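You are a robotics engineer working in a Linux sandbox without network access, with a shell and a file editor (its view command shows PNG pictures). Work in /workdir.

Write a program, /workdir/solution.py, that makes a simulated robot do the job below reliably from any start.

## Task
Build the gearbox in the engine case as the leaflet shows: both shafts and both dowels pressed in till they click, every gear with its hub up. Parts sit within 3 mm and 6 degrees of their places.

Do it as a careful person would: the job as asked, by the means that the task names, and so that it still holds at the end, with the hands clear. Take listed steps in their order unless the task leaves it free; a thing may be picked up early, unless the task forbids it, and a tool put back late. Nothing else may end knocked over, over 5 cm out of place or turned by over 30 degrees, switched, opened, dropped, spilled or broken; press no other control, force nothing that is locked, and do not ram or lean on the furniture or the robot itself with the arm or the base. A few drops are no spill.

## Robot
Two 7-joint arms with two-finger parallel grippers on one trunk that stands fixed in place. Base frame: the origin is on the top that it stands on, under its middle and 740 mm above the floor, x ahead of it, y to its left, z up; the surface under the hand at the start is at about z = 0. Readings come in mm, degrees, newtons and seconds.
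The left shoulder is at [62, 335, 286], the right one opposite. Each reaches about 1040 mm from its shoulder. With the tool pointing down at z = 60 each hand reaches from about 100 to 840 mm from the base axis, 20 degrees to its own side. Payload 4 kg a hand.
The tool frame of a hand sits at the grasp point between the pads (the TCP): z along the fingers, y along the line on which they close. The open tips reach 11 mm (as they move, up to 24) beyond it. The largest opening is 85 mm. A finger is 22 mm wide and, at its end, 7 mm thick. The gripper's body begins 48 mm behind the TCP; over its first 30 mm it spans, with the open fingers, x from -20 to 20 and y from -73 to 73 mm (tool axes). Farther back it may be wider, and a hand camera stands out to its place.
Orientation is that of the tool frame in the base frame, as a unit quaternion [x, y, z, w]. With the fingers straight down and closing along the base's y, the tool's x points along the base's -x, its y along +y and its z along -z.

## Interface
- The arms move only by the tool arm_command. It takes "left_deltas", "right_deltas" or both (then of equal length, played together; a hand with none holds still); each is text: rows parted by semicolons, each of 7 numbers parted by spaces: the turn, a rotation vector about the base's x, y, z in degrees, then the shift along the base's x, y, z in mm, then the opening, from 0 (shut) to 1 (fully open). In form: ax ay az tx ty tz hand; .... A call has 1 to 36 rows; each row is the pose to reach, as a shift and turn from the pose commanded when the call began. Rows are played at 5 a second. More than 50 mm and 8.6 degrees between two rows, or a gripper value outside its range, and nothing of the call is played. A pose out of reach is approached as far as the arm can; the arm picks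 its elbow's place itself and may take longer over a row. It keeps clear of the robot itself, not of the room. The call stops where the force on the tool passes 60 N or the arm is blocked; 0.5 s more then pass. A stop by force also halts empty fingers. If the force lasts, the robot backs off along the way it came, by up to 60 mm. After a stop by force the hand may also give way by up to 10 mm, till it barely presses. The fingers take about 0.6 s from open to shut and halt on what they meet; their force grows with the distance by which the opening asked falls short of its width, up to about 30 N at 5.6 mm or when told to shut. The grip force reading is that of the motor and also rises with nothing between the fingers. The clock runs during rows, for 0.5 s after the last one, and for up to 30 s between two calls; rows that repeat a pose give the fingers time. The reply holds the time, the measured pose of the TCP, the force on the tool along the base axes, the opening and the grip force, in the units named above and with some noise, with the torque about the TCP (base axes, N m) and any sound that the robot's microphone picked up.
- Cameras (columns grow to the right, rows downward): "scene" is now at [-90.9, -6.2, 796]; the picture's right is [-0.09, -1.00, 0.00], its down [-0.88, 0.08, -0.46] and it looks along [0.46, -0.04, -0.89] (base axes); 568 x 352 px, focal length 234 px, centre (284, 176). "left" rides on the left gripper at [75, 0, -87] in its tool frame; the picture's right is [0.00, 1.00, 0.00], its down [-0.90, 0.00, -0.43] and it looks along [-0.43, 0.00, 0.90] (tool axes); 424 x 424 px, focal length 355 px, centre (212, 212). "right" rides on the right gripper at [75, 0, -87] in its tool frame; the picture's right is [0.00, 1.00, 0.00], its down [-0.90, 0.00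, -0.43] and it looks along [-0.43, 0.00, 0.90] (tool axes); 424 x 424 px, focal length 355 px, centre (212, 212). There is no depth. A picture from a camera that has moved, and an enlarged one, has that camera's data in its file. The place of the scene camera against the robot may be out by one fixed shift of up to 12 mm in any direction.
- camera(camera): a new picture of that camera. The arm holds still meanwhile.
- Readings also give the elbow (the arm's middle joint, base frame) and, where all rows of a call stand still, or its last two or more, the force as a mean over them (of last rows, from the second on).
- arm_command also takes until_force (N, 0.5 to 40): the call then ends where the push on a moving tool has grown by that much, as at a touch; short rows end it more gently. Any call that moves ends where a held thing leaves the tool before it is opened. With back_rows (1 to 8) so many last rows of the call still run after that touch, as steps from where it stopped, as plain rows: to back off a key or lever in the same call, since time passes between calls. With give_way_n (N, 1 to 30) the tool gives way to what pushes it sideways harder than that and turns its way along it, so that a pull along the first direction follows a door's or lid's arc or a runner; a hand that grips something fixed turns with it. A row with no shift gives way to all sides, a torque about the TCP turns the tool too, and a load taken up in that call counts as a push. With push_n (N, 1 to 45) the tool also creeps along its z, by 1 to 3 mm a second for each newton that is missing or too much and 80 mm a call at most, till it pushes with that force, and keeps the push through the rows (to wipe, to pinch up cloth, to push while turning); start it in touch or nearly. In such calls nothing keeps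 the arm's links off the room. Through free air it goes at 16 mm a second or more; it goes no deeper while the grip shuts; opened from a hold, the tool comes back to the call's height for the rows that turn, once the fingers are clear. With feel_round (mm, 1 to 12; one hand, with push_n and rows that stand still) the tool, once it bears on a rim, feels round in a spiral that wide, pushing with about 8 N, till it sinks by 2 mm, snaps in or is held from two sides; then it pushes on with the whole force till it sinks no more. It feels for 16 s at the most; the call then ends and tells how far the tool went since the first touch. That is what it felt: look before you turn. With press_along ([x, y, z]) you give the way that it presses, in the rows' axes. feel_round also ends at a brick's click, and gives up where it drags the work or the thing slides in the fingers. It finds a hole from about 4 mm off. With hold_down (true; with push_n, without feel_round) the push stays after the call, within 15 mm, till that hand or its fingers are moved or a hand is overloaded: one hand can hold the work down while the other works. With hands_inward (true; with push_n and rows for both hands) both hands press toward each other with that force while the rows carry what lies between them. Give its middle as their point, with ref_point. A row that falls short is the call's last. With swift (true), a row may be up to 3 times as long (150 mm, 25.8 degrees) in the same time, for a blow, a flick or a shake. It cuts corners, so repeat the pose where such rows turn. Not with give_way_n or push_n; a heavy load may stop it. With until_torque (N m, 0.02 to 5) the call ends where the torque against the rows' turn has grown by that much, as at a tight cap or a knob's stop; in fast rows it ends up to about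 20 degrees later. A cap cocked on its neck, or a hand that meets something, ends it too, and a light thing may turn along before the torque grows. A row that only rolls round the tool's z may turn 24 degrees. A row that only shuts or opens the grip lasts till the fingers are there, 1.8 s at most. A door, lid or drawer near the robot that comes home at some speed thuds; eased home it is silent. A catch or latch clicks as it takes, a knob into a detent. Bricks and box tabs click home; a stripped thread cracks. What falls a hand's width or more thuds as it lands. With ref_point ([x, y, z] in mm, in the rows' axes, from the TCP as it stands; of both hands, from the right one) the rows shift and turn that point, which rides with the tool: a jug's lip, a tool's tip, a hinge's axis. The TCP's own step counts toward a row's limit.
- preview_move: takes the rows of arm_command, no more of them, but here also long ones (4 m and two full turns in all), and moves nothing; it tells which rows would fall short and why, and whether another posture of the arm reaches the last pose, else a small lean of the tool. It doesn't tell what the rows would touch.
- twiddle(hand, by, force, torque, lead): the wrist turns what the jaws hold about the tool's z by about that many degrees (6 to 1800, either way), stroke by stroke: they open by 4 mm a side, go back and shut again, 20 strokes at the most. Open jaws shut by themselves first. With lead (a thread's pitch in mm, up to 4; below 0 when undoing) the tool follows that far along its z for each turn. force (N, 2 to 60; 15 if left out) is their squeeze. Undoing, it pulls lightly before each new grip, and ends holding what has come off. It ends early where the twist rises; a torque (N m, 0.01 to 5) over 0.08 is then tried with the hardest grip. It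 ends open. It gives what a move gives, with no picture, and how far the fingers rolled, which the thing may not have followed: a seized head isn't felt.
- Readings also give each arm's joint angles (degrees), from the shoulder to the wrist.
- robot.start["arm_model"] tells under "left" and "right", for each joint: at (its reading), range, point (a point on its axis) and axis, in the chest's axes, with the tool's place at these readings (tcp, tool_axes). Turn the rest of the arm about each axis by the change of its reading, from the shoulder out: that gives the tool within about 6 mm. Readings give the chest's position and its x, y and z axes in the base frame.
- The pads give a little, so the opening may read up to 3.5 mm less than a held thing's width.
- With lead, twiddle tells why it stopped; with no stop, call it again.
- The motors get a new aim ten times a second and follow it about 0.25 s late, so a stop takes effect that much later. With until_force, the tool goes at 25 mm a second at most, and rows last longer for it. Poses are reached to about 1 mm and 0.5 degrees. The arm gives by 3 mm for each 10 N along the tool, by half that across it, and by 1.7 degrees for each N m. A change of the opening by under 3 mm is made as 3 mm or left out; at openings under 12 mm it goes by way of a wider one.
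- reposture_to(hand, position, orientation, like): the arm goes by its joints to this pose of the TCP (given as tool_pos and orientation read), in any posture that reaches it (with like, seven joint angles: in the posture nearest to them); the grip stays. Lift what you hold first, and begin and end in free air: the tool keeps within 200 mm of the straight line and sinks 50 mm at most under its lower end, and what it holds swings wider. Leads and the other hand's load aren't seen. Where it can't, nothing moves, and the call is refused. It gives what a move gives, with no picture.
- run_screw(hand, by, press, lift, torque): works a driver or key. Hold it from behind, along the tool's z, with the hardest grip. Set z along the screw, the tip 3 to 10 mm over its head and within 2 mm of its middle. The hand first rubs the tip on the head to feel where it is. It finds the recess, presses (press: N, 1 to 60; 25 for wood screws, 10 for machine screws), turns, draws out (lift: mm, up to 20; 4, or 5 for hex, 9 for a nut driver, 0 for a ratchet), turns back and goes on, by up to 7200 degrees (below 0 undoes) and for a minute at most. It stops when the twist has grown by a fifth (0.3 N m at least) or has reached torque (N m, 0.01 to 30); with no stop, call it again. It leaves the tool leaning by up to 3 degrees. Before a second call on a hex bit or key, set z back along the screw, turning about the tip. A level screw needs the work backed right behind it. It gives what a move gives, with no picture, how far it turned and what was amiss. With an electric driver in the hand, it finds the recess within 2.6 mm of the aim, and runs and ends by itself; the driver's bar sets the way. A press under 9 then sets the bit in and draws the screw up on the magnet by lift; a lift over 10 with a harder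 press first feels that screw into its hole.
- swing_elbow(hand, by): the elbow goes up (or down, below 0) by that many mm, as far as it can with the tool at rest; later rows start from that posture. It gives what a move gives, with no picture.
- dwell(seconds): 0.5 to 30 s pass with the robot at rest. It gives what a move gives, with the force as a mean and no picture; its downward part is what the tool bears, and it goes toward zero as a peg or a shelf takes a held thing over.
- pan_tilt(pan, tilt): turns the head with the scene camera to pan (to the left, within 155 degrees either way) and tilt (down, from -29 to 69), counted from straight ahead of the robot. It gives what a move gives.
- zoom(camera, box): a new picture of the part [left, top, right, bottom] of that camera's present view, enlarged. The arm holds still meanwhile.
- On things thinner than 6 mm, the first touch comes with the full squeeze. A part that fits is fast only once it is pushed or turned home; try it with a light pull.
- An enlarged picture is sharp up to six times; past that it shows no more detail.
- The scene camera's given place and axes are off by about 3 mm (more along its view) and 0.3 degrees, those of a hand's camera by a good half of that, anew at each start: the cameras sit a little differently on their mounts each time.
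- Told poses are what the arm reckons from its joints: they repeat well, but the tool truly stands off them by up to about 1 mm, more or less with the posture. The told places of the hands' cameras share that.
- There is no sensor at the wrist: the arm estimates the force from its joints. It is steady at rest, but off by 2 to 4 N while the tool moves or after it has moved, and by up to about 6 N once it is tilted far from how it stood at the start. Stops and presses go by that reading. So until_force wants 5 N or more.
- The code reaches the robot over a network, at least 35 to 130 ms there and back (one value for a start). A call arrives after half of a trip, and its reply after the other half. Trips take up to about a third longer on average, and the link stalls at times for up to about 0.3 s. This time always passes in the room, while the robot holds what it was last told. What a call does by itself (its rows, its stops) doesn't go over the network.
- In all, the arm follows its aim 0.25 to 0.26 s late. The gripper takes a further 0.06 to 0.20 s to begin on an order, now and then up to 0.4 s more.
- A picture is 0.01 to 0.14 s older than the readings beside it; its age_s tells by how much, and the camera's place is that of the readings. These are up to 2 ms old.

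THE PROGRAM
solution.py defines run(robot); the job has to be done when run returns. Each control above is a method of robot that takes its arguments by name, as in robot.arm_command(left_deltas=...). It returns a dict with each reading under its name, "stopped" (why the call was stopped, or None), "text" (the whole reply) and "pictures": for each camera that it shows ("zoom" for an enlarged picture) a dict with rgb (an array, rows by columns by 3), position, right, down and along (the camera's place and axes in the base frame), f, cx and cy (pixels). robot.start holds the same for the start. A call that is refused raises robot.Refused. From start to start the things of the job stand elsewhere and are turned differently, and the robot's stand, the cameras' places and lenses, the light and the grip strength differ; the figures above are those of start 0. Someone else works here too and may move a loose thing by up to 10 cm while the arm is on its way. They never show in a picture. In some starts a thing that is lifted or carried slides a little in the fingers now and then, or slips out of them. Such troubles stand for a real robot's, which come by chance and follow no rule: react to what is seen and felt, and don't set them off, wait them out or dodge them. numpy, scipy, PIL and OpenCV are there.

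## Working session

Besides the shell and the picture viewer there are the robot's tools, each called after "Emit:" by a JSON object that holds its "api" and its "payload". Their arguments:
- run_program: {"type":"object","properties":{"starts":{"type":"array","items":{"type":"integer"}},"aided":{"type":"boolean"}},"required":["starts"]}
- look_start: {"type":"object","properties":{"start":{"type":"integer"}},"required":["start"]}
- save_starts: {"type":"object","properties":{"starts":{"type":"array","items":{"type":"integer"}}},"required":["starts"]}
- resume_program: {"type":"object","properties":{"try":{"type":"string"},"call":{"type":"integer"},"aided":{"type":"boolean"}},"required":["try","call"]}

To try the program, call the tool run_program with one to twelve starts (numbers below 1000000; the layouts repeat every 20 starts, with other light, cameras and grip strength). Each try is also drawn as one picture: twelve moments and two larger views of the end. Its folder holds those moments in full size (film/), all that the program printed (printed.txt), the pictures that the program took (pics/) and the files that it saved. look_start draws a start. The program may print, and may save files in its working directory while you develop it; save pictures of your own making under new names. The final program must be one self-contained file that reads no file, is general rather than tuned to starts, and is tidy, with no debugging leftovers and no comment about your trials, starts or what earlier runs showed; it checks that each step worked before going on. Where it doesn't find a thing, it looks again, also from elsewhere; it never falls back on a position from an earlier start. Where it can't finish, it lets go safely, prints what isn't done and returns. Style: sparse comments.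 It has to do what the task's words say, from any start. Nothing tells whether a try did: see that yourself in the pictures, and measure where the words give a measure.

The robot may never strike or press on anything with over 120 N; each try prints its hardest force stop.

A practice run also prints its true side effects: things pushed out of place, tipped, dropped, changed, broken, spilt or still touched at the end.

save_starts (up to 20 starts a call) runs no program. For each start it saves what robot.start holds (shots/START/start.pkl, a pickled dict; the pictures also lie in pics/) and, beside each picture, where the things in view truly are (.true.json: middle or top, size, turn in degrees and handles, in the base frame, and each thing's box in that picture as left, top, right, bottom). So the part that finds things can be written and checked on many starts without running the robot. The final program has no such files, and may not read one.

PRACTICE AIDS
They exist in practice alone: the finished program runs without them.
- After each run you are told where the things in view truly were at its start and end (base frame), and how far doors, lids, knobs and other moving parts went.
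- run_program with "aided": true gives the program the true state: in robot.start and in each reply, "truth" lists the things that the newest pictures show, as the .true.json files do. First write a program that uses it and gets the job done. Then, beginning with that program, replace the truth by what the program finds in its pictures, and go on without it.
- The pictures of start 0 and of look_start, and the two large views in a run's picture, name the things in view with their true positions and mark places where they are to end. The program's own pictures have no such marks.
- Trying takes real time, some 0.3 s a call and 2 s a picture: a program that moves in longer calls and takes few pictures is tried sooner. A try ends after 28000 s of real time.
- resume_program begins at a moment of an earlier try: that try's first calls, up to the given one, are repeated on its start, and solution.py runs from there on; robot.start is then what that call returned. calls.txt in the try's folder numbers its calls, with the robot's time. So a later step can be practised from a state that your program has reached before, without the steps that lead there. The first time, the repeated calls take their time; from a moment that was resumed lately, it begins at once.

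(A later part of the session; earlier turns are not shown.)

View /tmp/m.png

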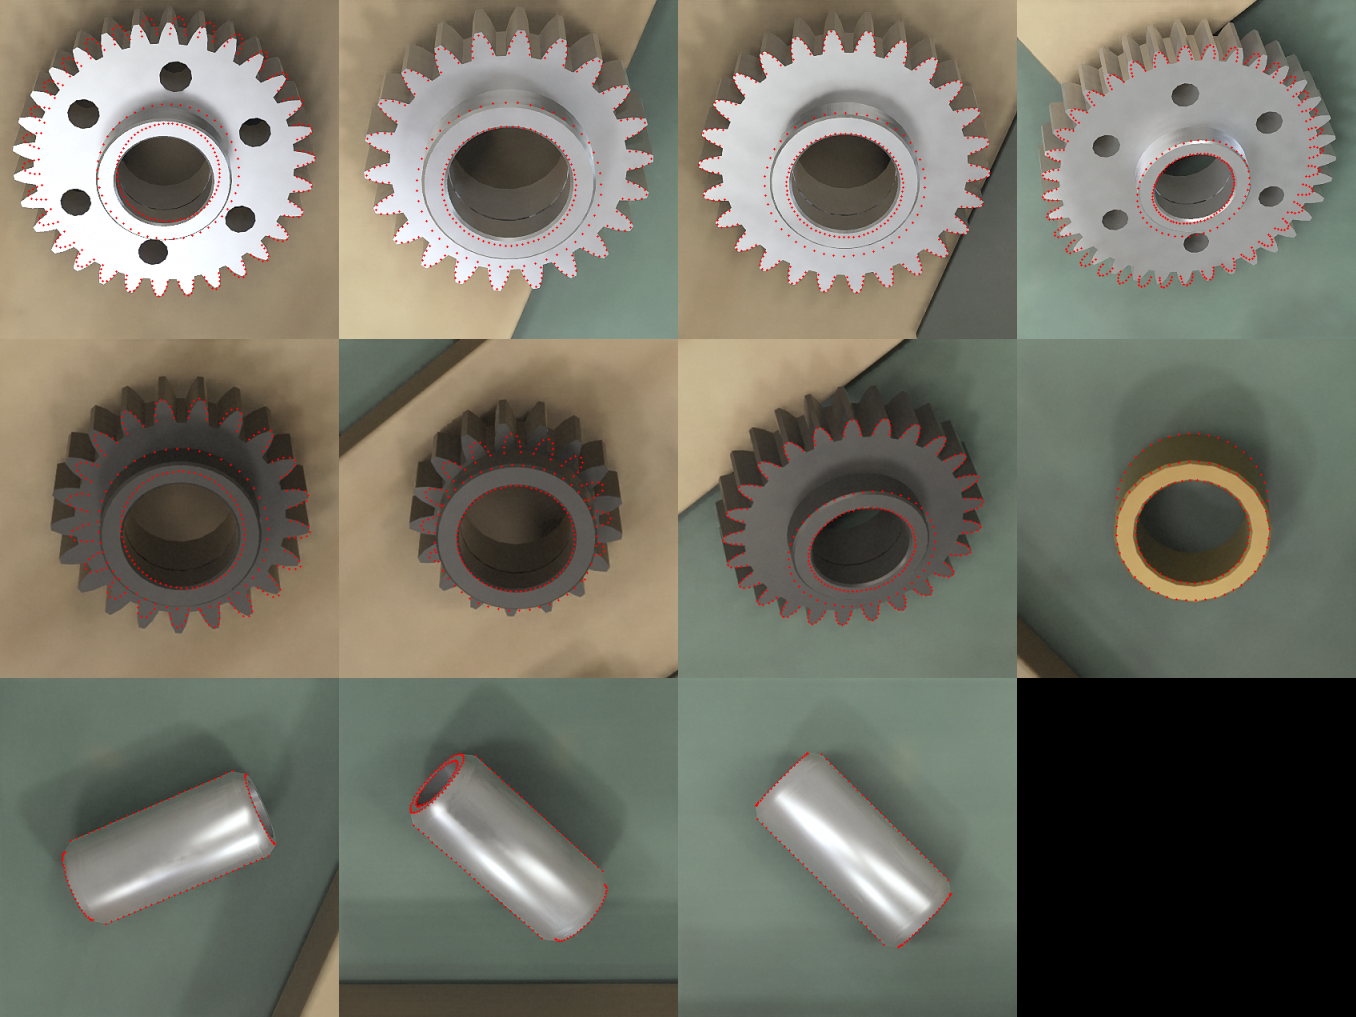

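```bash
cd /workdir; ls; ls dev runs
```

```text
__pycache__
dev
layouts.txt
pics
runs
shots
solution.py
start0
dev:
base.py
dbg.py
kin.py
meas.py
mont.py
p1_geom.py
p2_shapes.py
p3_vision.py
p4_arm.py
vt.py

runs:
002_start1
003_start0
004_start0
005_start0
006_start0
007_start0
008_start0
009_start0
010_start20
010_start21
011_start22
011_start23
011_start24
011_start25
011_start26
011_start27
011_start28
011_start29
011_start30
```

```bash
cd /workdir; cat dev/p1_geom.py dev/p2_shapes.py
```

```text
"""Builds the gearbox of the leaflet: two shafts, seven gears, a bush and two dowels."""
from collections import namedtuple

import cv2
import numpy as np
from scipy.ndimage import map_coordinates
from scipy.spatial.transform import Rotation

X, Y, Z = np.eye(3)


class Trouble(Exception):
    """A step did not work; the caller may try it again."""


def unit(v):
    return np.asarray(v, float) / np.linalg.norm(v, axis=-1, keepdims=True)


def turn(axis, degrees):
    return Rotation.from_rotvec(np.radians(degrees) * np.asarray(axis, float)).as_matrix()


def heading(degrees):
    a = np.radians(degrees)
    return np.stack([np.cos(a), np.sin(a), np.zeros_like(a)], -1)


def bearing(v):
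    return np.degrees(np.arctan2(v[1], v[0]))


def angle(u, v):
    return np.degrees(np.arccos(np.clip(unit(u) @ unit(v), -1, 1)))


def swing(u, v):
    """The shortest turn that takes direction u to v."""
    axis = np.cross(u, v)
    if np.linalg.norm(axis) < 1e-9:
        axis = np.cross(u, [0.6, 0.8, 0.01])
    return turn(unit(axis), angle(u, v))


class Pose(namedtuple('Pose', 'p R')):
    def __matmul__(self, other):
        return Pose(self.at(other.p), self.R @ other.R)

    def at(self, points):
        return np.asarray(points, float) @ self.R.T + self.p

    def local(self, points):
        return (np.asarray(points, float) - self.p) @ self.R

    def inverse(self):
        return Pose(-self.p @ self.R, self.R.T)

    def shifted(self, by):
        return Pose(self.p + by, self.R)

    @property
    def axis(self):
        return self.R[:, 2]


def tool_axes(azimuth, pitch=0.0):
    """Fingers down with the camera toward the azimuth; a positive pitch brings the camera on top."""
    x = heading(azimuth)
    y = np.cross(-Z, x)
    return turn(y, pitch) @ np.column_stack([x, y, -Z])


# ---------------------------------------------------------------- shapes
# A contour is an array of rows: a point on an edge, then the direction of that edge.

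def ring(radius, z, centre=(0, 0), count=48, facing=None):
    out = heading(np.arange(count) * 360 / count)
    if facing is not None:
        out = out[out @ facing > 0]
    return np.hstack([out * radius + [*centre, z], np.cross(Z, out)])


def strokes(corners, spacing):
    rows = []
    for a, b in zip(corners[:-1], corners[1:]):
        a, b = np.array(a, float), np.array(b, float)
        count = int(np.linalg.norm(b - a) / spacing) + 1
        rows += [np.r_[a + (b - a) * (k + .5) / count, unit(b - a)] for k in range(count)]
    return np.array(rows)


def sides(radius, low, high, eye, spacing=1.0):
    """The two lines along which a cylinder round the z axis stands out when seen from the eye."""
    away = np.degrees(np.arccos(min(radius / max(np.hypot(*eye[:2]), 1e-6), 1)))
    z = np.arange(low + spacing / 2, high, spacing)[:, None] * Z
    points = np.vstack([z + radius * heading(bearing(eye) + s * away) for s in (-1, 1)])
    return np.hstack([points, np.tile(Z, (len(points), 1))])


def tilts(step, most):
    rings = [(t, d) for t in np.arange(step, most + 1, step)
             for d in np.linspace(0, 360, round(6.3 * t / step), endpoint=False)]
    return [np.eye(3)] + [turn(heading(d), t) for t, d in rings]


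def lying(step, span):
    return [turn(Z, a) @ turn(Y, 90) for a in range(0, span, step)]


class Shape:
    """Lengths are in mm. A part's origin is the middle of its foot and its z axis runs up through it."""
    spins = (0,)
    two_way = False

    def sketch(self, eye):
        return self.contour(eye)


class Gear(Shape):
    height, face, module = 16.0, 10.0, 1.6

    def __init__(self, teeth, dark):
        self.dark = dark
        self.pitch = teeth * self.module / 2
        self.radius = self.pitch + self.module
        self.spins = np.arange(10) * 36 / teeth
        flank = [(-1.7, .30), (0, .24), (1.6, .10)]
        tooth = [(self.pitch + r) * heading(s * w * 360 / teeth) for s in (-1, 1) for r, w in flank[::-s]]
        tooth = strokes(tooth, 1.3)
        self.teeth = np.vstack([(tooth.reshape(-1, 3) @ turn(Z, k * 360 / teeth).T).reshape(-1, 6)
                                for k in range(teeth)])
        self.band = ring(self.pitch, 0, count=144)
        self.band[:, 3:] = unit(self.band[:, :3])
        self.hub = np.vstack([ring(8.7, self.height, count=72), ring(12, self.height, count=48)])
        self.bore = ring(8.7, 0, count=120)

    def outline(self, rim, eye):
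        if eye[2] < 0:
            return np.vstack([rim, self.bore])
        rim = rim + [0, 0, self.face, 0, 0, 0]
        sight = rim[:, :3] + (eye - rim[:, :3]) * (self.height - self.face) / max(eye[2] - self.face, 1)
        return np.vstack([rim[np.hypot(*sight[:, :2].T) > 12.2], self.hub])

    def contour(self, eye):
        return self.outline(self.teeth, eye)

    def sketch(self, eye):
        return self.outline(self.band, eye)


class Tube(Shape):
    two_way = True

    def __init__(self, radius, bore, height, chamfer):
        self.radius, self.bore, self.height, self.chamfer = radius, bore, height, chamfer

    def contour(self, eye):
        r, h, c = self.radius, self.height, self.chamfer
        near, far = (h, 0) if eye[2] > h / 2 else (0, h)
        toward = eye * [1, 1, 0]
        steep = abs(eye[2] - h / 2) / np.linalg.norm(eye - h / 2 * Z)
        rows = [sides(r, c, h - c, eye, .7)[:None if steep < .9 else 0]]
        if steep > .25:
            rows += [ring(self.bore, near), ring(r - c, near)]
        else:
            rows += [ring(r - c, near, facing=toward)]
        if steep < .97:
            inset = min(c * (1 - steep) * 1.5, c)
            rows += [ring(r - inset, far + np.sign(near - far) * (c - inset), facing=toward)]
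        return np.vstack(rows)


class Shaft(Shape):
    height, radius = 110.0, 8.2

    def __init__(self, collar, step, dark):
        self.collar, self.step, self.dark = collar, step, dark

    def contour(self, eye):
        toward = unit(eye * [1, 1, 0] + 1e-6)
        rows = [sides(self.radius, self.collar + 5, self.step - 2, eye, 1.5),
                sides(6, self.step + 6, self.height - 2, eye),
                ring(10, self.collar, facing=toward), ring(self.radius, self.collar, facing=toward),
                ring(6.5, self.step, facing=toward)]
        return np.vstack(rows + [ring(4.5, self.height)] * int(eye[2] > self.height))


class Case(Shape):
    """Origin on the underside; x runs from the crank bearing through the main bearing to the counter bearing."""
    height, floor, deck = 26.0, 4.0, 18.5
    crank, main, counter = (-73.7, 0), (0, 0), (41.7, 0)
    bosses = (-108.2, -34.2), (74.6, 42.4)
    bolts = (-75, 62), (-2, 61), (91, -5), (67, -61), (-12, -72), (-75, -63), (-136, 11)
    wall = np.array([(-134, 0), (-130, 24), (-117, 43), (-98, 56), (-75, 59), (66, 57), (82, 52), (89, 38), (89, -40),
                     (82, -53), (67, -58), (-12, -67), (-75, -60), (-98, -56), (-117, -43), (-130, -24), (-134, 0)])

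    def __init__(self):
        rows = [ring(r, self.deck, self.main) for r in (6.4, 8.8, 12.4, 17.7)]
        rows += [ring(r, self.deck, self.counter) for r in (7.9, 10.3, 13.9, 19.2)]
        rows += [ring(r, self.deck - 1.3, self.crank, 64) for r in (11.2, 15.1, 22.3, 26.1, 31.3)]
        rows += [ring(r, 24.6, boss) for boss in self.bosses for r in (5.4, 9.8)]
        self.rows = np.vstack(rows)

    def contour(self, eye):
        return self.rows


class Panel(Shape):
    def __init__(self, corners):
        self.rows = strokes(corners, 3)

    def contour(self, eye):
        return self.rows


CASE = Case()
BOARD_SIZE = np.array([700.0, 260.0, 12.0])
BOARD = Panel([BOARD_SIZE * c for c in ((-.5, -.5, 1), (.5, -.5, 1), (.5, .5, 1), (-.5, .5, 1), (-.5, -.5, 1))])
LEAFLET_LEAN = 30.0
LEAFLET = Panel([(-210, 30, 52), (-210, 0, 0), (210, 0, 0), (210, 30, 52)])
MAIN_SHAFT, COUNTERSHAFT = Shaft(32, 79, dark=True), Shaft(16, 94, dark=False)
SILVER = [Gear(teeth, dark=False) for teeth in (36, 30, 26, 22)]
BLACK = [Gear(teeth, dark=True) for teeth in (16, 20, 25)]
BUSH = Tube(11.9, 8.6, 11.0, .3)
DOWEL = Tube(5.0, 3.2, 22.0, .9)
```

```bash
cd /workdir; cat dev/p3_vision.py dev/p4_arm.py dev/vt.py dev/dbg.py; cat /tmp/a.py
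```

```text
# ---------------------------------------------------------------- vision

Fit = namedtuple('Fit', 'score pose')


class Picture:
    def __init__(self, rgb, pose, f, centre):
        self.rgb, self.pose, self.f, self.centre = rgb.astype(np.float32), pose, f, np.array(centre, float)
        self.slopes = {}

    @classmethod
    def of(cls, shot, shift=0):
        pose = Pose(shot['position'] + shift, np.column_stack([shot['right'], shot['down'], shot['along']]))
        return cls(shot['rgb'], pose, shot['f'], (shot['cx'] - .5, shot['cy'] - .5))

    def project(self, points):
        local = self.pose.local(points)
        return self.centre + self.f * local[..., :2] / local[..., 2:]

    def ray(self, pixel):
        return self.pose.R @ np.r_[(np.asarray(pixel) - self.centre) / self.f, 1]

    def lift(self, pixel, z):
        ray = self.ray(pixel)
        return self.pose.p + ray * (z - self.pose.p[2]) / ray[2]

    def density(self, point):
        return self.f / self.pose.local(point)[2]

    def inside(self, pixels):
        return ((pixels > 2) & (pixels < np.array(self.rgb.shape[1::-1]) - 3)).all(-1)

    def colour(self, points):
        u, v = self.project(points).T
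        return np.stack([map_coordinates(self.rgb[..., c], [v, u], order=1, mode='nearest') for c in range(3)], -1)

    def warped(self, point, along, density, half):
        """The same view, turned to look along a direction and cut to +-half mm round a point."""
        R = swing(self.pose.axis, along) @ self.pose.R if along[2] > -.999 else np.array([-Y, -X, -Z]).T
        local = (point - self.pose.p) @ R
        size = np.ceil(np.broadcast_to(half, 2) * density).astype(int)
        f = density * local[2]
        centre = size - f * local[:2] / local[2]
        source = np.array([[self.f, 0, self.centre[0]], [0, self.f, self.centre[1]], [0, 0, 1]])
        target = np.array([[f, 0, centre[0]], [0, f, centre[1]], [0, 0, 1]])
        shrink = self.density(point) / density
        rgb = cv2.GaussianBlur(self.rgb, (0, 0), .4 * shrink) if shrink > 1.5 else self.rgb
        rgb = cv2.warpPerspective(rgb, source @ self.pose.R.T @ R @ np.linalg.inv(target), tuple(2 * size + 1),
                                  flags=cv2.INTER_CUBIC | cv2.WARP_INVERSE_MAP, borderMode=cv2.BORDER_REPLICATE)
        return Picture(np.clip(rgb, 0, 255), Pose(self.pose.p, R), f, centre)

    def edges(self, blur):
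        """Squared gradient of the log colours as complex numbers, so that light and dark sides count alike."""
        blur = max(round(blur * 2) / 2, .7)
        if blur not in self.slopes:
            smooth = cv2.GaussianBlur(np.log(self.rgb + 12), (0, 0), blur)
            slope = cv2.Scharr(smooth, -1, 1, 0) + 1j * cv2.Scharr(smooth, -1, 0, 1)
            self.slopes[blur] = ((slope * np.float32(np.hypot(blur, .8) / 13)) ** 2).mean(2)
        return self.slopes[blur]

    def directions(self, blur, faint=.07):
        edges = self.edges(blur)
        return edges / (np.abs(edges) + faint ** 2)

    def trace(self, contour, pose):
        """Points of a contour in the base frame, their pixels and the normals there."""
        points = pose.at(contour[:, :3])
        pixels = self.project(points)
        ahead = self.project(points + .05 * contour[:, 3:] @ pose.R.T) - pixels
        return points, pixels, unit(ahead[:, ::-1] * [1, -1] + 1e-12)


def sample(field, pixels):
    return map_coordinates(field, [pixels[..., 1], pixels[..., 0]], order=1)


def doubled(normals):
    return (normals[:, 0] - 1j * normals[:, 1]) ** 2


def agreement(picture, shape, pose):
    """How much of the shape's contour lies on edges of the picture: 0 for none, near 1 for all."""
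    _, pixels, normals = picture.trace(shape.contour(pose.local(picture.pose.p)), pose)
    seen = picture.inside(pixels)
    field = picture.directions(.2 * picture.density(pose.p))
    return (sample(field, pixels[seen]) * doubled(normals[seen])).real.sum() / max(seen.sum(), .6 * len(seen))


def sweep(view, shape, middle, turns, pivot):
    """Slides the shape over the whole view in each attitude and lists the best places, best first."""
    field = cv2.GaussianBlur(view.directions(.7).view(np.float32).reshape(*view.rgb.shape[:2], 2), (0, 0), .7)
    found = []
    for R in turns:
        pose = Pose(middle - R @ pivot, R)
        _, pixels, normals = view.trace(shape.sketch(pose.local(view.pose.p)), pose)
        corner = np.floor(pixels.min(0))
        cells = np.round(pixels - corner).astype(int)
        if (cells.max(0)[::-1] >= field.shape[:2]).any():
            continue
        stencil = np.zeros(cells.max(0)[::-1] + 1, np.complex64)
        np.add.at(stencil, (cells[:, 1], cells[:, 0]), doubled(normals).conj() / len(cells))
        scores = cv2.matchTemplate(field, stencil.view(np.float32).reshape(*stencil.shape, 2), cv2.TM_CCORR)
        _, best, _, place = cv2.minMaxLoc(scores)
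        found.append(Fit(best, pose.shifted(view.pose.R[:, :2] @ (place - corner) / view.density(middle))))
    return sorted(found, key=lambda fit: -fit.score)


def refine(picture, shape, pose, slack, reaches=(1.2, .6, .3)):
    """Draws the contour onto the nearest edges. The slack holds the doubt in x, y, z (mm) and their turns (deg)."""
    start = pose
    doubt = np.r_[slack[:3], np.radians(slack[3:])]
    for reach in np.repeat(reaches, 3):
        density = picture.density(pose.p)
        span = max(reach * density, 1.0)
        steps = np.linspace(-2, 2, 17)
        points, pixels, normals = picture.trace(shape.contour(pose.local(picture.pose.p)), pose)
        across = pixels[:, None] + span * steps[:, None] * normals[:, None]
        edge = (sample(picture.edges(span / 3), across) * doubled(normals)[:, None]).real.clip(0)
        pull = (edge * np.exp(-steps ** 2)) ** 1.5 + 1e-12
        offset = pull @ steps / pull.sum(1)
        strength = edge.max(1)
        weight = picture.inside(pixels) * strength / (strength + .07 ** 2) / (1 + (2 * offset) ** 2)
        local = picture.pose.local(points)
        push = np.c_[normals, -(normals * local[:, :2]).sum(1) / local[:, 2]] @ picture.pose.R.T
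        push *= picture.f / local[:, 2:]
        J = np.hstack([push, np.cross(points - pose.p, push)])
        weight *= 400 / span ** 2 / len(weight)
        gone = np.r_[pose.p - start.p, Rotation.from_matrix(pose.R @ start.R.T).as_rotvec()]
        change = np.linalg.solve(J.T * weight @ J + np.diag(doubt ** -2),
                                 J.T * weight @ (1.3 * offset * span) - gone / doubt ** 2)
        pose = Pose(pose.p + change[:3], Rotation.from_rotvec(change[3:]).as_matrix() @ pose.R)
    return Fit(agreement(picture, shape, pose), pose)


def polish(picture, shape, pose, slack):
    """Refines a rough pose; a gear is first turned so that its teeth lie on those in the picture."""
    for reaches in ((1.2, .8), (.8, .5, .3)):
        pose = max((Pose(pose.p, pose.R @ turn(Z, spin)) for spin in shape.spins),
                   key=lambda spun: agreement(picture, shape, spun))
        fit = refine(picture, shape, pose, slack, reaches)
        pose = fit.pose
    return fit


def middle_of(shape, pose):
    return pose.at(Z * shape.height / 2)


def find(picture, shape, middle, turns, within, slack, tries=3):
    """The best fit of a part whose middle lies within so many mm of the line of sight to a point."""
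    density = min(picture.density(middle), 2.0)
    size = np.hypot(shape.radius, shape.height / 2)
    view = picture.warped(middle, unit(middle - picture.pose.p), density, size + within)
    rough = sweep(view, shape, middle, turns, Z * shape.height / 2)
    return max((polish(picture, shape, fit.pose, slack) for fit in rough[:tries]), key=lambda fit: fit.score)


# ---------------------------------------------------------------- arms

UPPER_ARM, FOREARM, HAND = 420.8, 314.4, 309.5
OPENING = 85.0
LENS = Pose(np.array([75.0, 0, -87]), np.array([[0, 1, 0], [-.9015, 0, -.4327], [-.4327, 0, .9015]]).T)


class Slipped(Trouble):
    pass


class Arm:
    def __init__(self, robot, side):
        self.robot, self.side = robot, side
        self.sign = 1 if side == 'left' else -1
        self.mirror = np.diag([1.0, self.sign, 1.0])
        joints = np.array(robot.start['arm_model'][side]['point']) + robot.start['chest position']
        self.shoulder = np.r_[joints[0, :2], joints[1, 2]]
        self.opening = OPENING
        self.lens_error = np.zeros(3)
        self.read(robot.start)
        self.aim = self.pose

    def read(self, reply):
        self.pose = Pose(np.array(reply[self.side + '_tool_pos'], float),
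                         Rotation.from_quat(reply[self.side + '_orientation']).as_matrix())
        self.joints = np.array(reply[self.side + '_joint angles'])
        self.force = np.array(reply[self.side + '_ft_force'])
        self.width = reply[self.side + '_width']
        self.reply = reply
        return reply

    def posture(self, pose):
        """Elbow-up joint angles for a tool pose, or None if it lies too near a limit."""
        wrist = self.mirror @ (pose.p - HAND * pose.axis - self.shoulder)
        reach = np.linalg.norm(wrist)
        if not 256 < reach < 712:
            return None
        rise = np.arccos((UPPER_ARM ** 2 + reach ** 2 - FOREARM ** 2) / (2 * UPPER_ARM * reach))
        lean = 90 - np.degrees(np.arcsin(wrist[2] / reach) + rise)
        bend = np.degrees(np.arccos((reach ** 2 - UPPER_ARM ** 2 - FOREARM ** 2) / (2 * UPPER_ARM * FOREARM)))
        forearm = turn(Z, bearing(wrist)) @ turn(Y, lean + bend)
        rest = forearm.T @ self.mirror @ pose.R @ self.mirror @ turn(Z, 180)
        twist = bearing(rest[:, 2])
        if abs(twist) > 125:
            twist -= np.copysign(180, twist)
        rest = turn(Z, -twist) @ rest
        tip = np.degrees(np.arctan2(rest[0, 2], rest[2, 2]))
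        roll = np.degrees(np.arctan2(rest[1, 0], rest[1, 1]))
        if abs(tip) > 108 or abs(roll) > 160 or abs(bearing(wrist)) > 110:
            return None
        return np.array([-bearing(wrist), lean, 0, bend, twist, tip, roll])

    def forward(self, q):
        """Tool pose and elbow position of a posture."""
        upper = turn(Z, -q[0]) @ turn(Y, q[1])
        fore = upper @ turn(Z, q[2]) @ turn(Y, q[3])
        hand = fore @ turn(Z, q[4]) @ turn(Y, q[5]) @ turn(Z, q[6] + 180)
        elbow = self.shoulder + self.mirror @ upper[:, 2] * UPPER_ARM
        tcp = elbow + self.mirror @ (fore[:, 2] * FOREARM + hand[:, 2] * HAND)
        return Pose(tcp, self.mirror @ hand @ self.mirror), elbow

    def play(self, poses, **options):
        """Sends the poses as rows and keeps track of the commanded pose."""
        for first in range(0, len(poses), 18 if not options else 36):
            part = poses[first:first + (18 if not options else 36)]
            rows = [np.r_[Rotation.from_matrix(pose.R @ self.aim.R.T).as_rotvec(degrees=True),
                          pose.p - self.aim.p, self.opening / OPENING] for pose in part]
            text = ';'.join(' '.join('%.4f' % v for v in row) for row in rows)
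            reply = self.read(self.robot.arm_command(**{self.side + '_deltas': text}, **options))
            stopped = reply['stopped'] or ''
            arrived = np.linalg.norm(self.pose.p - part[-1].p) < 2.5 and not stopped
            self.aim = part[-1] if arrived and 'push_n' not in options else self.pose
            if not arrived:
                return False
        return True

    def line(self, goal, step=35.0):
        spin = Rotation.from_matrix(goal.R @ self.aim.R.T).as_rotvec()
        shift = goal.p - self.aim.p
        count = int(max(np.linalg.norm(shift) / step, np.degrees(np.linalg.norm(spin)) / 8)) + 1
        return [Pose(self.aim.p + t * shift, Rotation.from_rotvec(t * spin).as_matrix() @ self.aim.R)
                for t in np.arange(1, count + 1) / count]

    def move(self, goal, step=35.0):
        if not self.play(self.line(goal, step) + [goal]):
            raise Trouble(f'{self.side} arm did not arrive: {self.reply["stopped"]}')

    def grip(self, opening):
        self.opening = min(opening, OPENING)
        self.play([self.aim] * 3)

    def settle(self, pose):
        """Takes the elbow-up posture for a pose by a move of the joints."""
        self.read(self.robot.reposture_to(
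            hand=self.side, position=pose.p.tolist(), like=self.posture(pose).tolist(),
            orientation=Rotation.from_matrix(pose.R).as_quat().tolist()))
        self.aim = self.pose if self.reply['stopped'] else pose
import sys,glob,pickle,time
src=''.join(open('/workdir/dev/'+f).read() for f in('p1_geom.py','p2_shapes.py','p3_vision.py'))
exec(compile(src,'lib','exec'))
from PIL import Image
np.set_printoptions(suppress=True,precision=2,linewidth=200)
NAMES={'largest silver gear':SILVER[0],'large silver gear':SILVER[1],'small silver gear':SILVER[2],'smallest silver gear':SILVER[3],'small black gear':BLACK[0],'middle black gear':BLACK[1],'large black gear':BLACK[2],'bronze bush':BUSH,'hollow dowel':DOWEL,'black main shaft':MAIN_SHAFT,'silver countershaft':COUNTERSHAFT}
def overlay(pic,items,scale=1,gamma=.7):
    im=(255*(pic.rgb/255)**gamma).astype(np.uint8); im=cv2.resize(im,None,fx=scale,fy=scale,interpolation=cv2.INTER_CUBIC)
    for sh,pose in items:
        _,px,_=pic.trace(sh.contour(pose.local(pic.pose.p)),pose)
        for u in px:
            if np.abs(u).max()<1e4: cv2.circle(im,tuple(((u+.5)*scale-.5).round().astype(int)),1,(255,0,0),-1)
    return im
def grid(ims,cols,out='/tmp/m.png'):
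    h=max(i.shape[0] for i in ims); w=max(i.shape[1] for i in ims); M=np.zeros((h*((len(ims)+cols-1)//cols),w*cols,3),np.uint8)
    for k,i in enumerate(ims): M[k//cols*h:k//cols*h+i.shape[0],k%cols*w:k%cols*w+i.shape[1]]=i
    Image.fromarray(M).save(out)

import pickle
from PIL import Image
np.set_printoptions(suppress=True,precision=2,linewidth=200)
def log(a,tag=''):
    r=a.reply; extra=[l[:110] for l in r['text'].split('\n') if not l.startswith(('left','right','chest','head','time_s'))]
    print(file=open('log.txt','a'),*(tag,a.side[0],'t%.1f'%r['time_s'],a.pose.p,'z',a.pose.axis,'F',a.force,'w',a.width,a.joints.round().astype(int),extra or ''))
def P(p,az,pitch=0): return Pose(np.array(p,float),tool_axes(az,pitch))
exec(open('/workdir/dev/vt.py').read())
D='/workdir/runs/005_start0/'; ims=[]
for nm,sh,c in(('g52',SILVER[1],[341,234,20]),('g38',SILVER[3],[233,156,20]),('g45',SILVER[2],[441,57,20]),('g61',SILVER[0],[201,300,15]),('g36',BLACK[1],[275,-330,20]),('g29',BLACK[0],[457,-138,20]),('g43',BLACK[2],[200,-289,14]),('bush',BUSH,[297,-425,5.5]),('dw',DOWEL,[500,59,5])):
    for k,f in enumerate(sorted(glob.glob(D+nm+'_*.pkl'))):
        pic=Picture.of(pickle.load(open(f,'rb'))); t=time.time()
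        fit=find(pic,sh,np.array(c,float),lying(8,180) if sh is DOWEL else tilts(9,40),8,[10,10,10,15,15,15])
        print(nm,'%.2f'%fit.score,middle_of(sh,fit.pose)-c,'tilt %.1f'%angle(fit.pose.axis,Z),'%.1fs'%(time.time()-t))
        if k==0 or (sh is DOWEL): ims.append(overlay(pic,[(sh,fit.pose)]))
grid([cv2.resize(i,None,fx=.8,fy=.8,interpolation=cv2.INTER_AREA) for i in ims],4)
```

```bash
cd /workdir; python3 /tmp/a.py; ls runs/005_start0 runs/006_start0; head -40 layouts.txt; cat solution.py | tail -40
```

```text
g52 0.51 [ 3.3  -7.3  11.25] tilt 8.0 0.2s
g52 0.76 [ 9.87 -1.01 15.93] tilt 0.6 0.2s
g52 0.37 [ 5.41 -2.    9.44] tilt 20.5 0.2s
g38 0.76 [ 3.44 -8.33 14.45] tilt 0.8 0.2s
g38 0.78 [ 8.27 -1.64 14.39] tilt 0.6 0.2s
g38 0.72 [ 2.7  -5.07 10.6 ] tilt 1.1 0.2s
g45 0.76 [ 3.88 -8.68 15.72] tilt 0.6 0.2s
g45 0.75 [ 9.21 -1.22 15.73] tilt 0.7 0.2s
g45 0.79 [ 1.4  -1.48 17.21] tilt 1.3 0.2s
g61 0.34 [ 6.94 -4.39 11.95] tilt 18.3 0.2s
g61 0.39 [16.54 -1.58 11.44] tilt 16.6 0.2s
g61 0.55 [12.36 -1.9  17.84] tilt 12.5 0.2s
g36 0.45 [ 4.49 -6.47 15.4 ] tilt 9.7 0.2s
g36 0.52 [11.29 -1.26 10.06] tilt 3.2 0.2s
g36 0.38 [ 1.49 -0.32  3.39] tilt 7.7 0.2s
g29 0.52 [ 0.26 -1.44  4.  ] tilt 0.3 0.2s
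g29 0.76 [16.45  7.65 32.07] tilt 41.7 0.2s
g29 0.60 [ 7.3 -1.1 13.3] tilt 6.6 0.2s
g43 0.70 [ 7.26 -6.95 21.09] tilt 17.7 0.2s
g43 0.55 [ 1.95 -1.03  2.06] tilt 16.9 0.2s
g43 0.69 [10.15 -1.41 20.86] tilt 17.5 0.2s
bush 0.94 [-1.37  0.38 -1.3 ] tilt 1.7 0.1s
bush 0.91 [-1.05 -0.75 -1.16] tilt 1.6 0.1s
bush 0.94 [-0.26 -1.14 -1.02] tilt 2.3 0.1s
dw 0.80 [ 1.36 -2.39  2.4 ] tilt 90.0 0.1s
dw 0.83 [ 2.79 -0.93  2.44] tilt 89.2 0.1s
dw 0.89 [ 0.93 -1.31  2.7 ] tilt 89.7 0.1s
runs/005_start0:
bossA_-130.pkl
bossA_-130.png
bossA_-60.pkl
bossA_-60.png
bossA_0.pkl
bossA_0.png
bossA_60.pkl
bossA_60.png
bossB_-130.pkl
bossB_-130.png
bossB_-60.pkl
bossB_-60.png
bossB_0.pkl
bossB_0.png
bossB_60.pkl
bossB_60.png
brg_-130.pkl
brg_-130.png
brg_-60.pkl
brg_-60.png
brg_0.pkl
brg_0.png
brg_60.pkl
brg_60.png
bush_-40_0.pkl
bush_-40_0.png
bush_0_-20.pkl
bush_0_-20.png
bush_0_0.pkl
bush_0_0.png
calls.txt
counter_all.pkl
counter_all.png
counter_bot.pkl
counter_bot.png
counter_top.pkl
counter_top.png
crank_-130.pkl
crank_-130.png
crank_-60.pkl
crank_-60.png
crank_0.pkl
crank_0.png
crank_60.pkl
crank_60.png
dw_-70_0.pkl
dw_-70_0.png
dw_0_0.pkl
dw_0_0.png
dw_0_25.pkl
dw_0_25.png
film
film.png
g29_-40_0.pkl
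g29_-40_0.png
g29_0_-20.pkl
g29_0_-20.png
g29_0_0.pkl
g29_0_0.png
g36_-40_0.pkl
g36_-40_0.png
g36_0_-20.pkl
g36_0_-20.png
g36_0_0.pkl
g36_0_0.png
g38_-70_0.pkl
g38_-70_0.png
g38_0_0.pkl
g38_0_0.png
g38_0_25.pkl
g38_0_25.png
g43_-40_0.pkl
g43_-40_0.png
g43_0_-20.pkl
g43_0_-20.png
g43_0_0.pkl
g43_0_0.png
g45_-70_0.pkl
g45_-70_0.png
g45_0_0.pkl
g45_0_0.png
g45_0_25.pkl
g45_0_25.png
g52_-70_0.pkl
g52_-70_0.png
g52_0_0.pkl
g52_0_0.png
g52_0_25.pkl
g52_0_25.png
g61_-40_0.pkl
g61_-40_0.png
g61_0_-20.pkl
g61_0_-20.png
g61_0_0.pkl
g61_0_0.png
main_all.pkl
main_all.png
main_bot.pkl
main_bot.png
main_top.pkl
main_top.png
pics
printed.txt
solution.py

runs/006_start0:
calls.txt
counter_grip.pkl
counter_grip.png
counter_held.pkl
counter_held.png
counter_in.pkl
counter_in.png
counter_over.pkl
counter_over.png
counter_pre.pkl
counter_pre.png
film
film.png
g36_done.pkl
g36_done.png
g36_grip.pkl
g36_grip.png
g36_over.pkl
g36_over.png
g52_done.pkl
g52_done.png
g52_grip.pkl
g52_grip.png
g52_held.pkl
g52_held.png
g52_on.pkl
g52_on.png
g52_over.pkl
g52_over.png
g52_over0.pkl
g52_over0.png
main_grip.pkl
main_grip.png
main_held.pkl
main_held.png
main_in.pkl
main_in.png
main_over.pkl
main_over.png
main_pre.pkl
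main_pre.png
pics
printed.txt
solution.py
== 0 [362.9, 101.7, 353.2] [376.6, -263.0, 308.1] [-5.1, 62.4] [18.0, 10.5, -23.1, 87.3, 4.1, 83.0, 138.8] [122.3, -33.2, 75.8, 104.9, 32.2, 85.0, 127.8] 233.9 354.9 354.9
   black main shaft       [440, -230, 71] y -90.0 t 0
   bronze bush            [297, -425, 6] y 160.0 t 180
   gearbox leaflet        [625, -40, 133] y -90.0 t 0
   gearbox parts board    [350, -40, 15] y -90.0 t 0
   hollow dowel           [420, -115, 17] y -4.0 t 90
   hollow dowel           [500, 59, 5] y 135.0 t 90
   large black gear       [200, -289, 14] y -86.0 t 18
   large silver gear      [341, 234, 20] y -17.0 t 0
   largest silver gear    [201, 300, 15] y 144.0 t 15
   left engine case       [321, -40, 27] y -90.0 t 0
   middle black gear      [275, -330, 20] y -90.0 t 0
   silver countershaft    [440, -290, 71] y -90.0 t 0
   small black gear       [457, -138, 20] y -168.0 t 0
   small silver gear      [441, 57, 20] y 95.0 t 0
   smallest silver gear   [233, 156, 20] y 115.0 t 0
== 1 [359.3, 111.6, 359.3] [399.4, -227.4, 300.6] [-5.7, 61.4] [17.0, 9.1, -22.5, 87.7, 3.4, 83.8, 140.3] [-37.6, 20.0, -72.2, 98.3, 19.7, 76.1, 141.5] 211.8 354.9 354.9
   black main shaft       [440, -230, 71] y -90.0 t 0
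   gearbox leaflet        [618, -31, 133] y -90.0 t 0
   gearbox parts board    [350, -40, 15] y -90.0 t 0
   hollow dowel           [424, -31, 18] y -73.0 t 84
   hollow dowel           [461, -137, 17] y 101.0 t 90
   large black gear       [180, -84, 8] y 13.0 t 0
   large silver gear      [427, 305, 20] y 36.0 t 0
   largest silver gear    [223, 175, 20] y -73.0 t 0
   left engine case       [321, -40, 27] y -90.0 t 0
   middle black gear      [185, -326, 8] y -21.0 t 0
   silver countershaft    [440, -290, 71] y -90.0 t 0
   small black gear       [384, -223, 20] y -66.0 t 0
   small silver gear      [475, 84, 20] y -78.0 t 0
   smallest silver gear   [269, 288, 20] y -101.0 t 0
== 2 [477.5, 259.1, 259.2] [352.3, -130.7, 364.0] [21.2, 68.8] [-11.5, 21.0, -29.2, 92.7, 10.8, 69.1, 160.0] [9.8, 7.1, -27.9, 89.3, 3.3, 84.5, 142.3] 264.6 354.9 354.9
   black main shaft       [440, -130, 71] y -90.0 t 0
   bronze bush            [476, -248, 18] y -88.0 t 0
   gearbox leaflet        [616, 7, 133] y -91.0 t 0
   gearbox parts board    [350, 60, 15] y -90.0 t 0
   hollow dowel           [411, 203, 17] y 169.0 t 90
   large black gear       [180, -62, 8] y -147.0 t 0
   large silver gear      [296, 426, 15] y -55.0 t 18
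   largest silver gear    [237, 308, 20] y 127.0 t 0
            raise Trouble(f'{self.side} arm did not arrive: {self.reply["stopped"]}')

    def grip(self, opening):
        self.opening = min(opening, OPENING)
        self.play([self.aim] * 3)

    def settle(self, pose):
        """Takes the elbow-up posture for a pose by a move of the joints."""
        self.read(self.robot.reposture_to(
            hand=self.side, position=pose.p.tolist(), like=self.posture(pose).tolist(),
            orientation=Rotation.from_matrix(pose.R).as_quat().tolist()))
        self.aim = self.pose if self.reply['stopped'] else pose

import pickle
from PIL import Image
np.set_printoptions(suppress=True,precision=2,linewidth=200)
def log(a,tag=''):
    r=a.reply; extra=[l[:110] for l in r['text'].split('\n') if not l.startswith(('left','right','chest','head','time_s'))]
    print(file=open('log.txt','a'),*(tag,a.side[0],'t%.1f'%r['time_s'],a.pose.p,'z',a.pose.axis,'F',a.force,'w',a.width,a.joints.round().astype(int),extra or ''))
def P(p,az,pitch=0): return Pose(np.array(p,float),tool_axes(az,pitch))
def run(robot):
    L,R=Arm(robot,'left'),Arm(robot,'right')
    for a in (L,R):
        s=a.sign
        a.move(Pose(np.r_[a.aim.p[:2],min(a.aim.p[2],240)],a.aim.R))
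        a.move(Pose(np.array([320,330*s,230.]),a.aim.R)) if 0 else None
        a.move(P([320,330*s,230],180+40*s)); log(a)
        a.read(robot.swing_elbow(hand=a.side,by=200)); log(a,'swing')
        a.settle(a.aim); log(a,'settle')
        a.move(P([290,440*s,230],-50*s)); a.move(P([290,440*s,230],25*s)); log(a)
    robot.pan_tilt(pan=0,tilt=62)
    r=robot.camera(camera='scene'); c=r['pictures']['scene']; truth=r['truth']
    k=1200/c['f']; w,h=568/k,352/k; M=np.zeros((704,1704,3),np.uint8)
    for i in range(3):
        for j in range(2):
            l,t=c['cx']+(i-1.5)*w,c['cy']+(j-1)*h
            r=robot.zoom(camera='scene',box=[l,t,l+w,t+h]); p=r['pictures']['zoom']; truth=truth+r['truth']
            M[j*352:(j+1)*352,i*568:(i+1)*568]=p['rgb']
    c=dict(c,rgb=M,f=1200,cx=852,cy=352,truth=list({(t['name'],tuple(t['centre'])):t for t in truth}.values()))
    pickle.dump(c,open('survey.pkl','wb')); Image.fromarray(M).save('survey.png')
```

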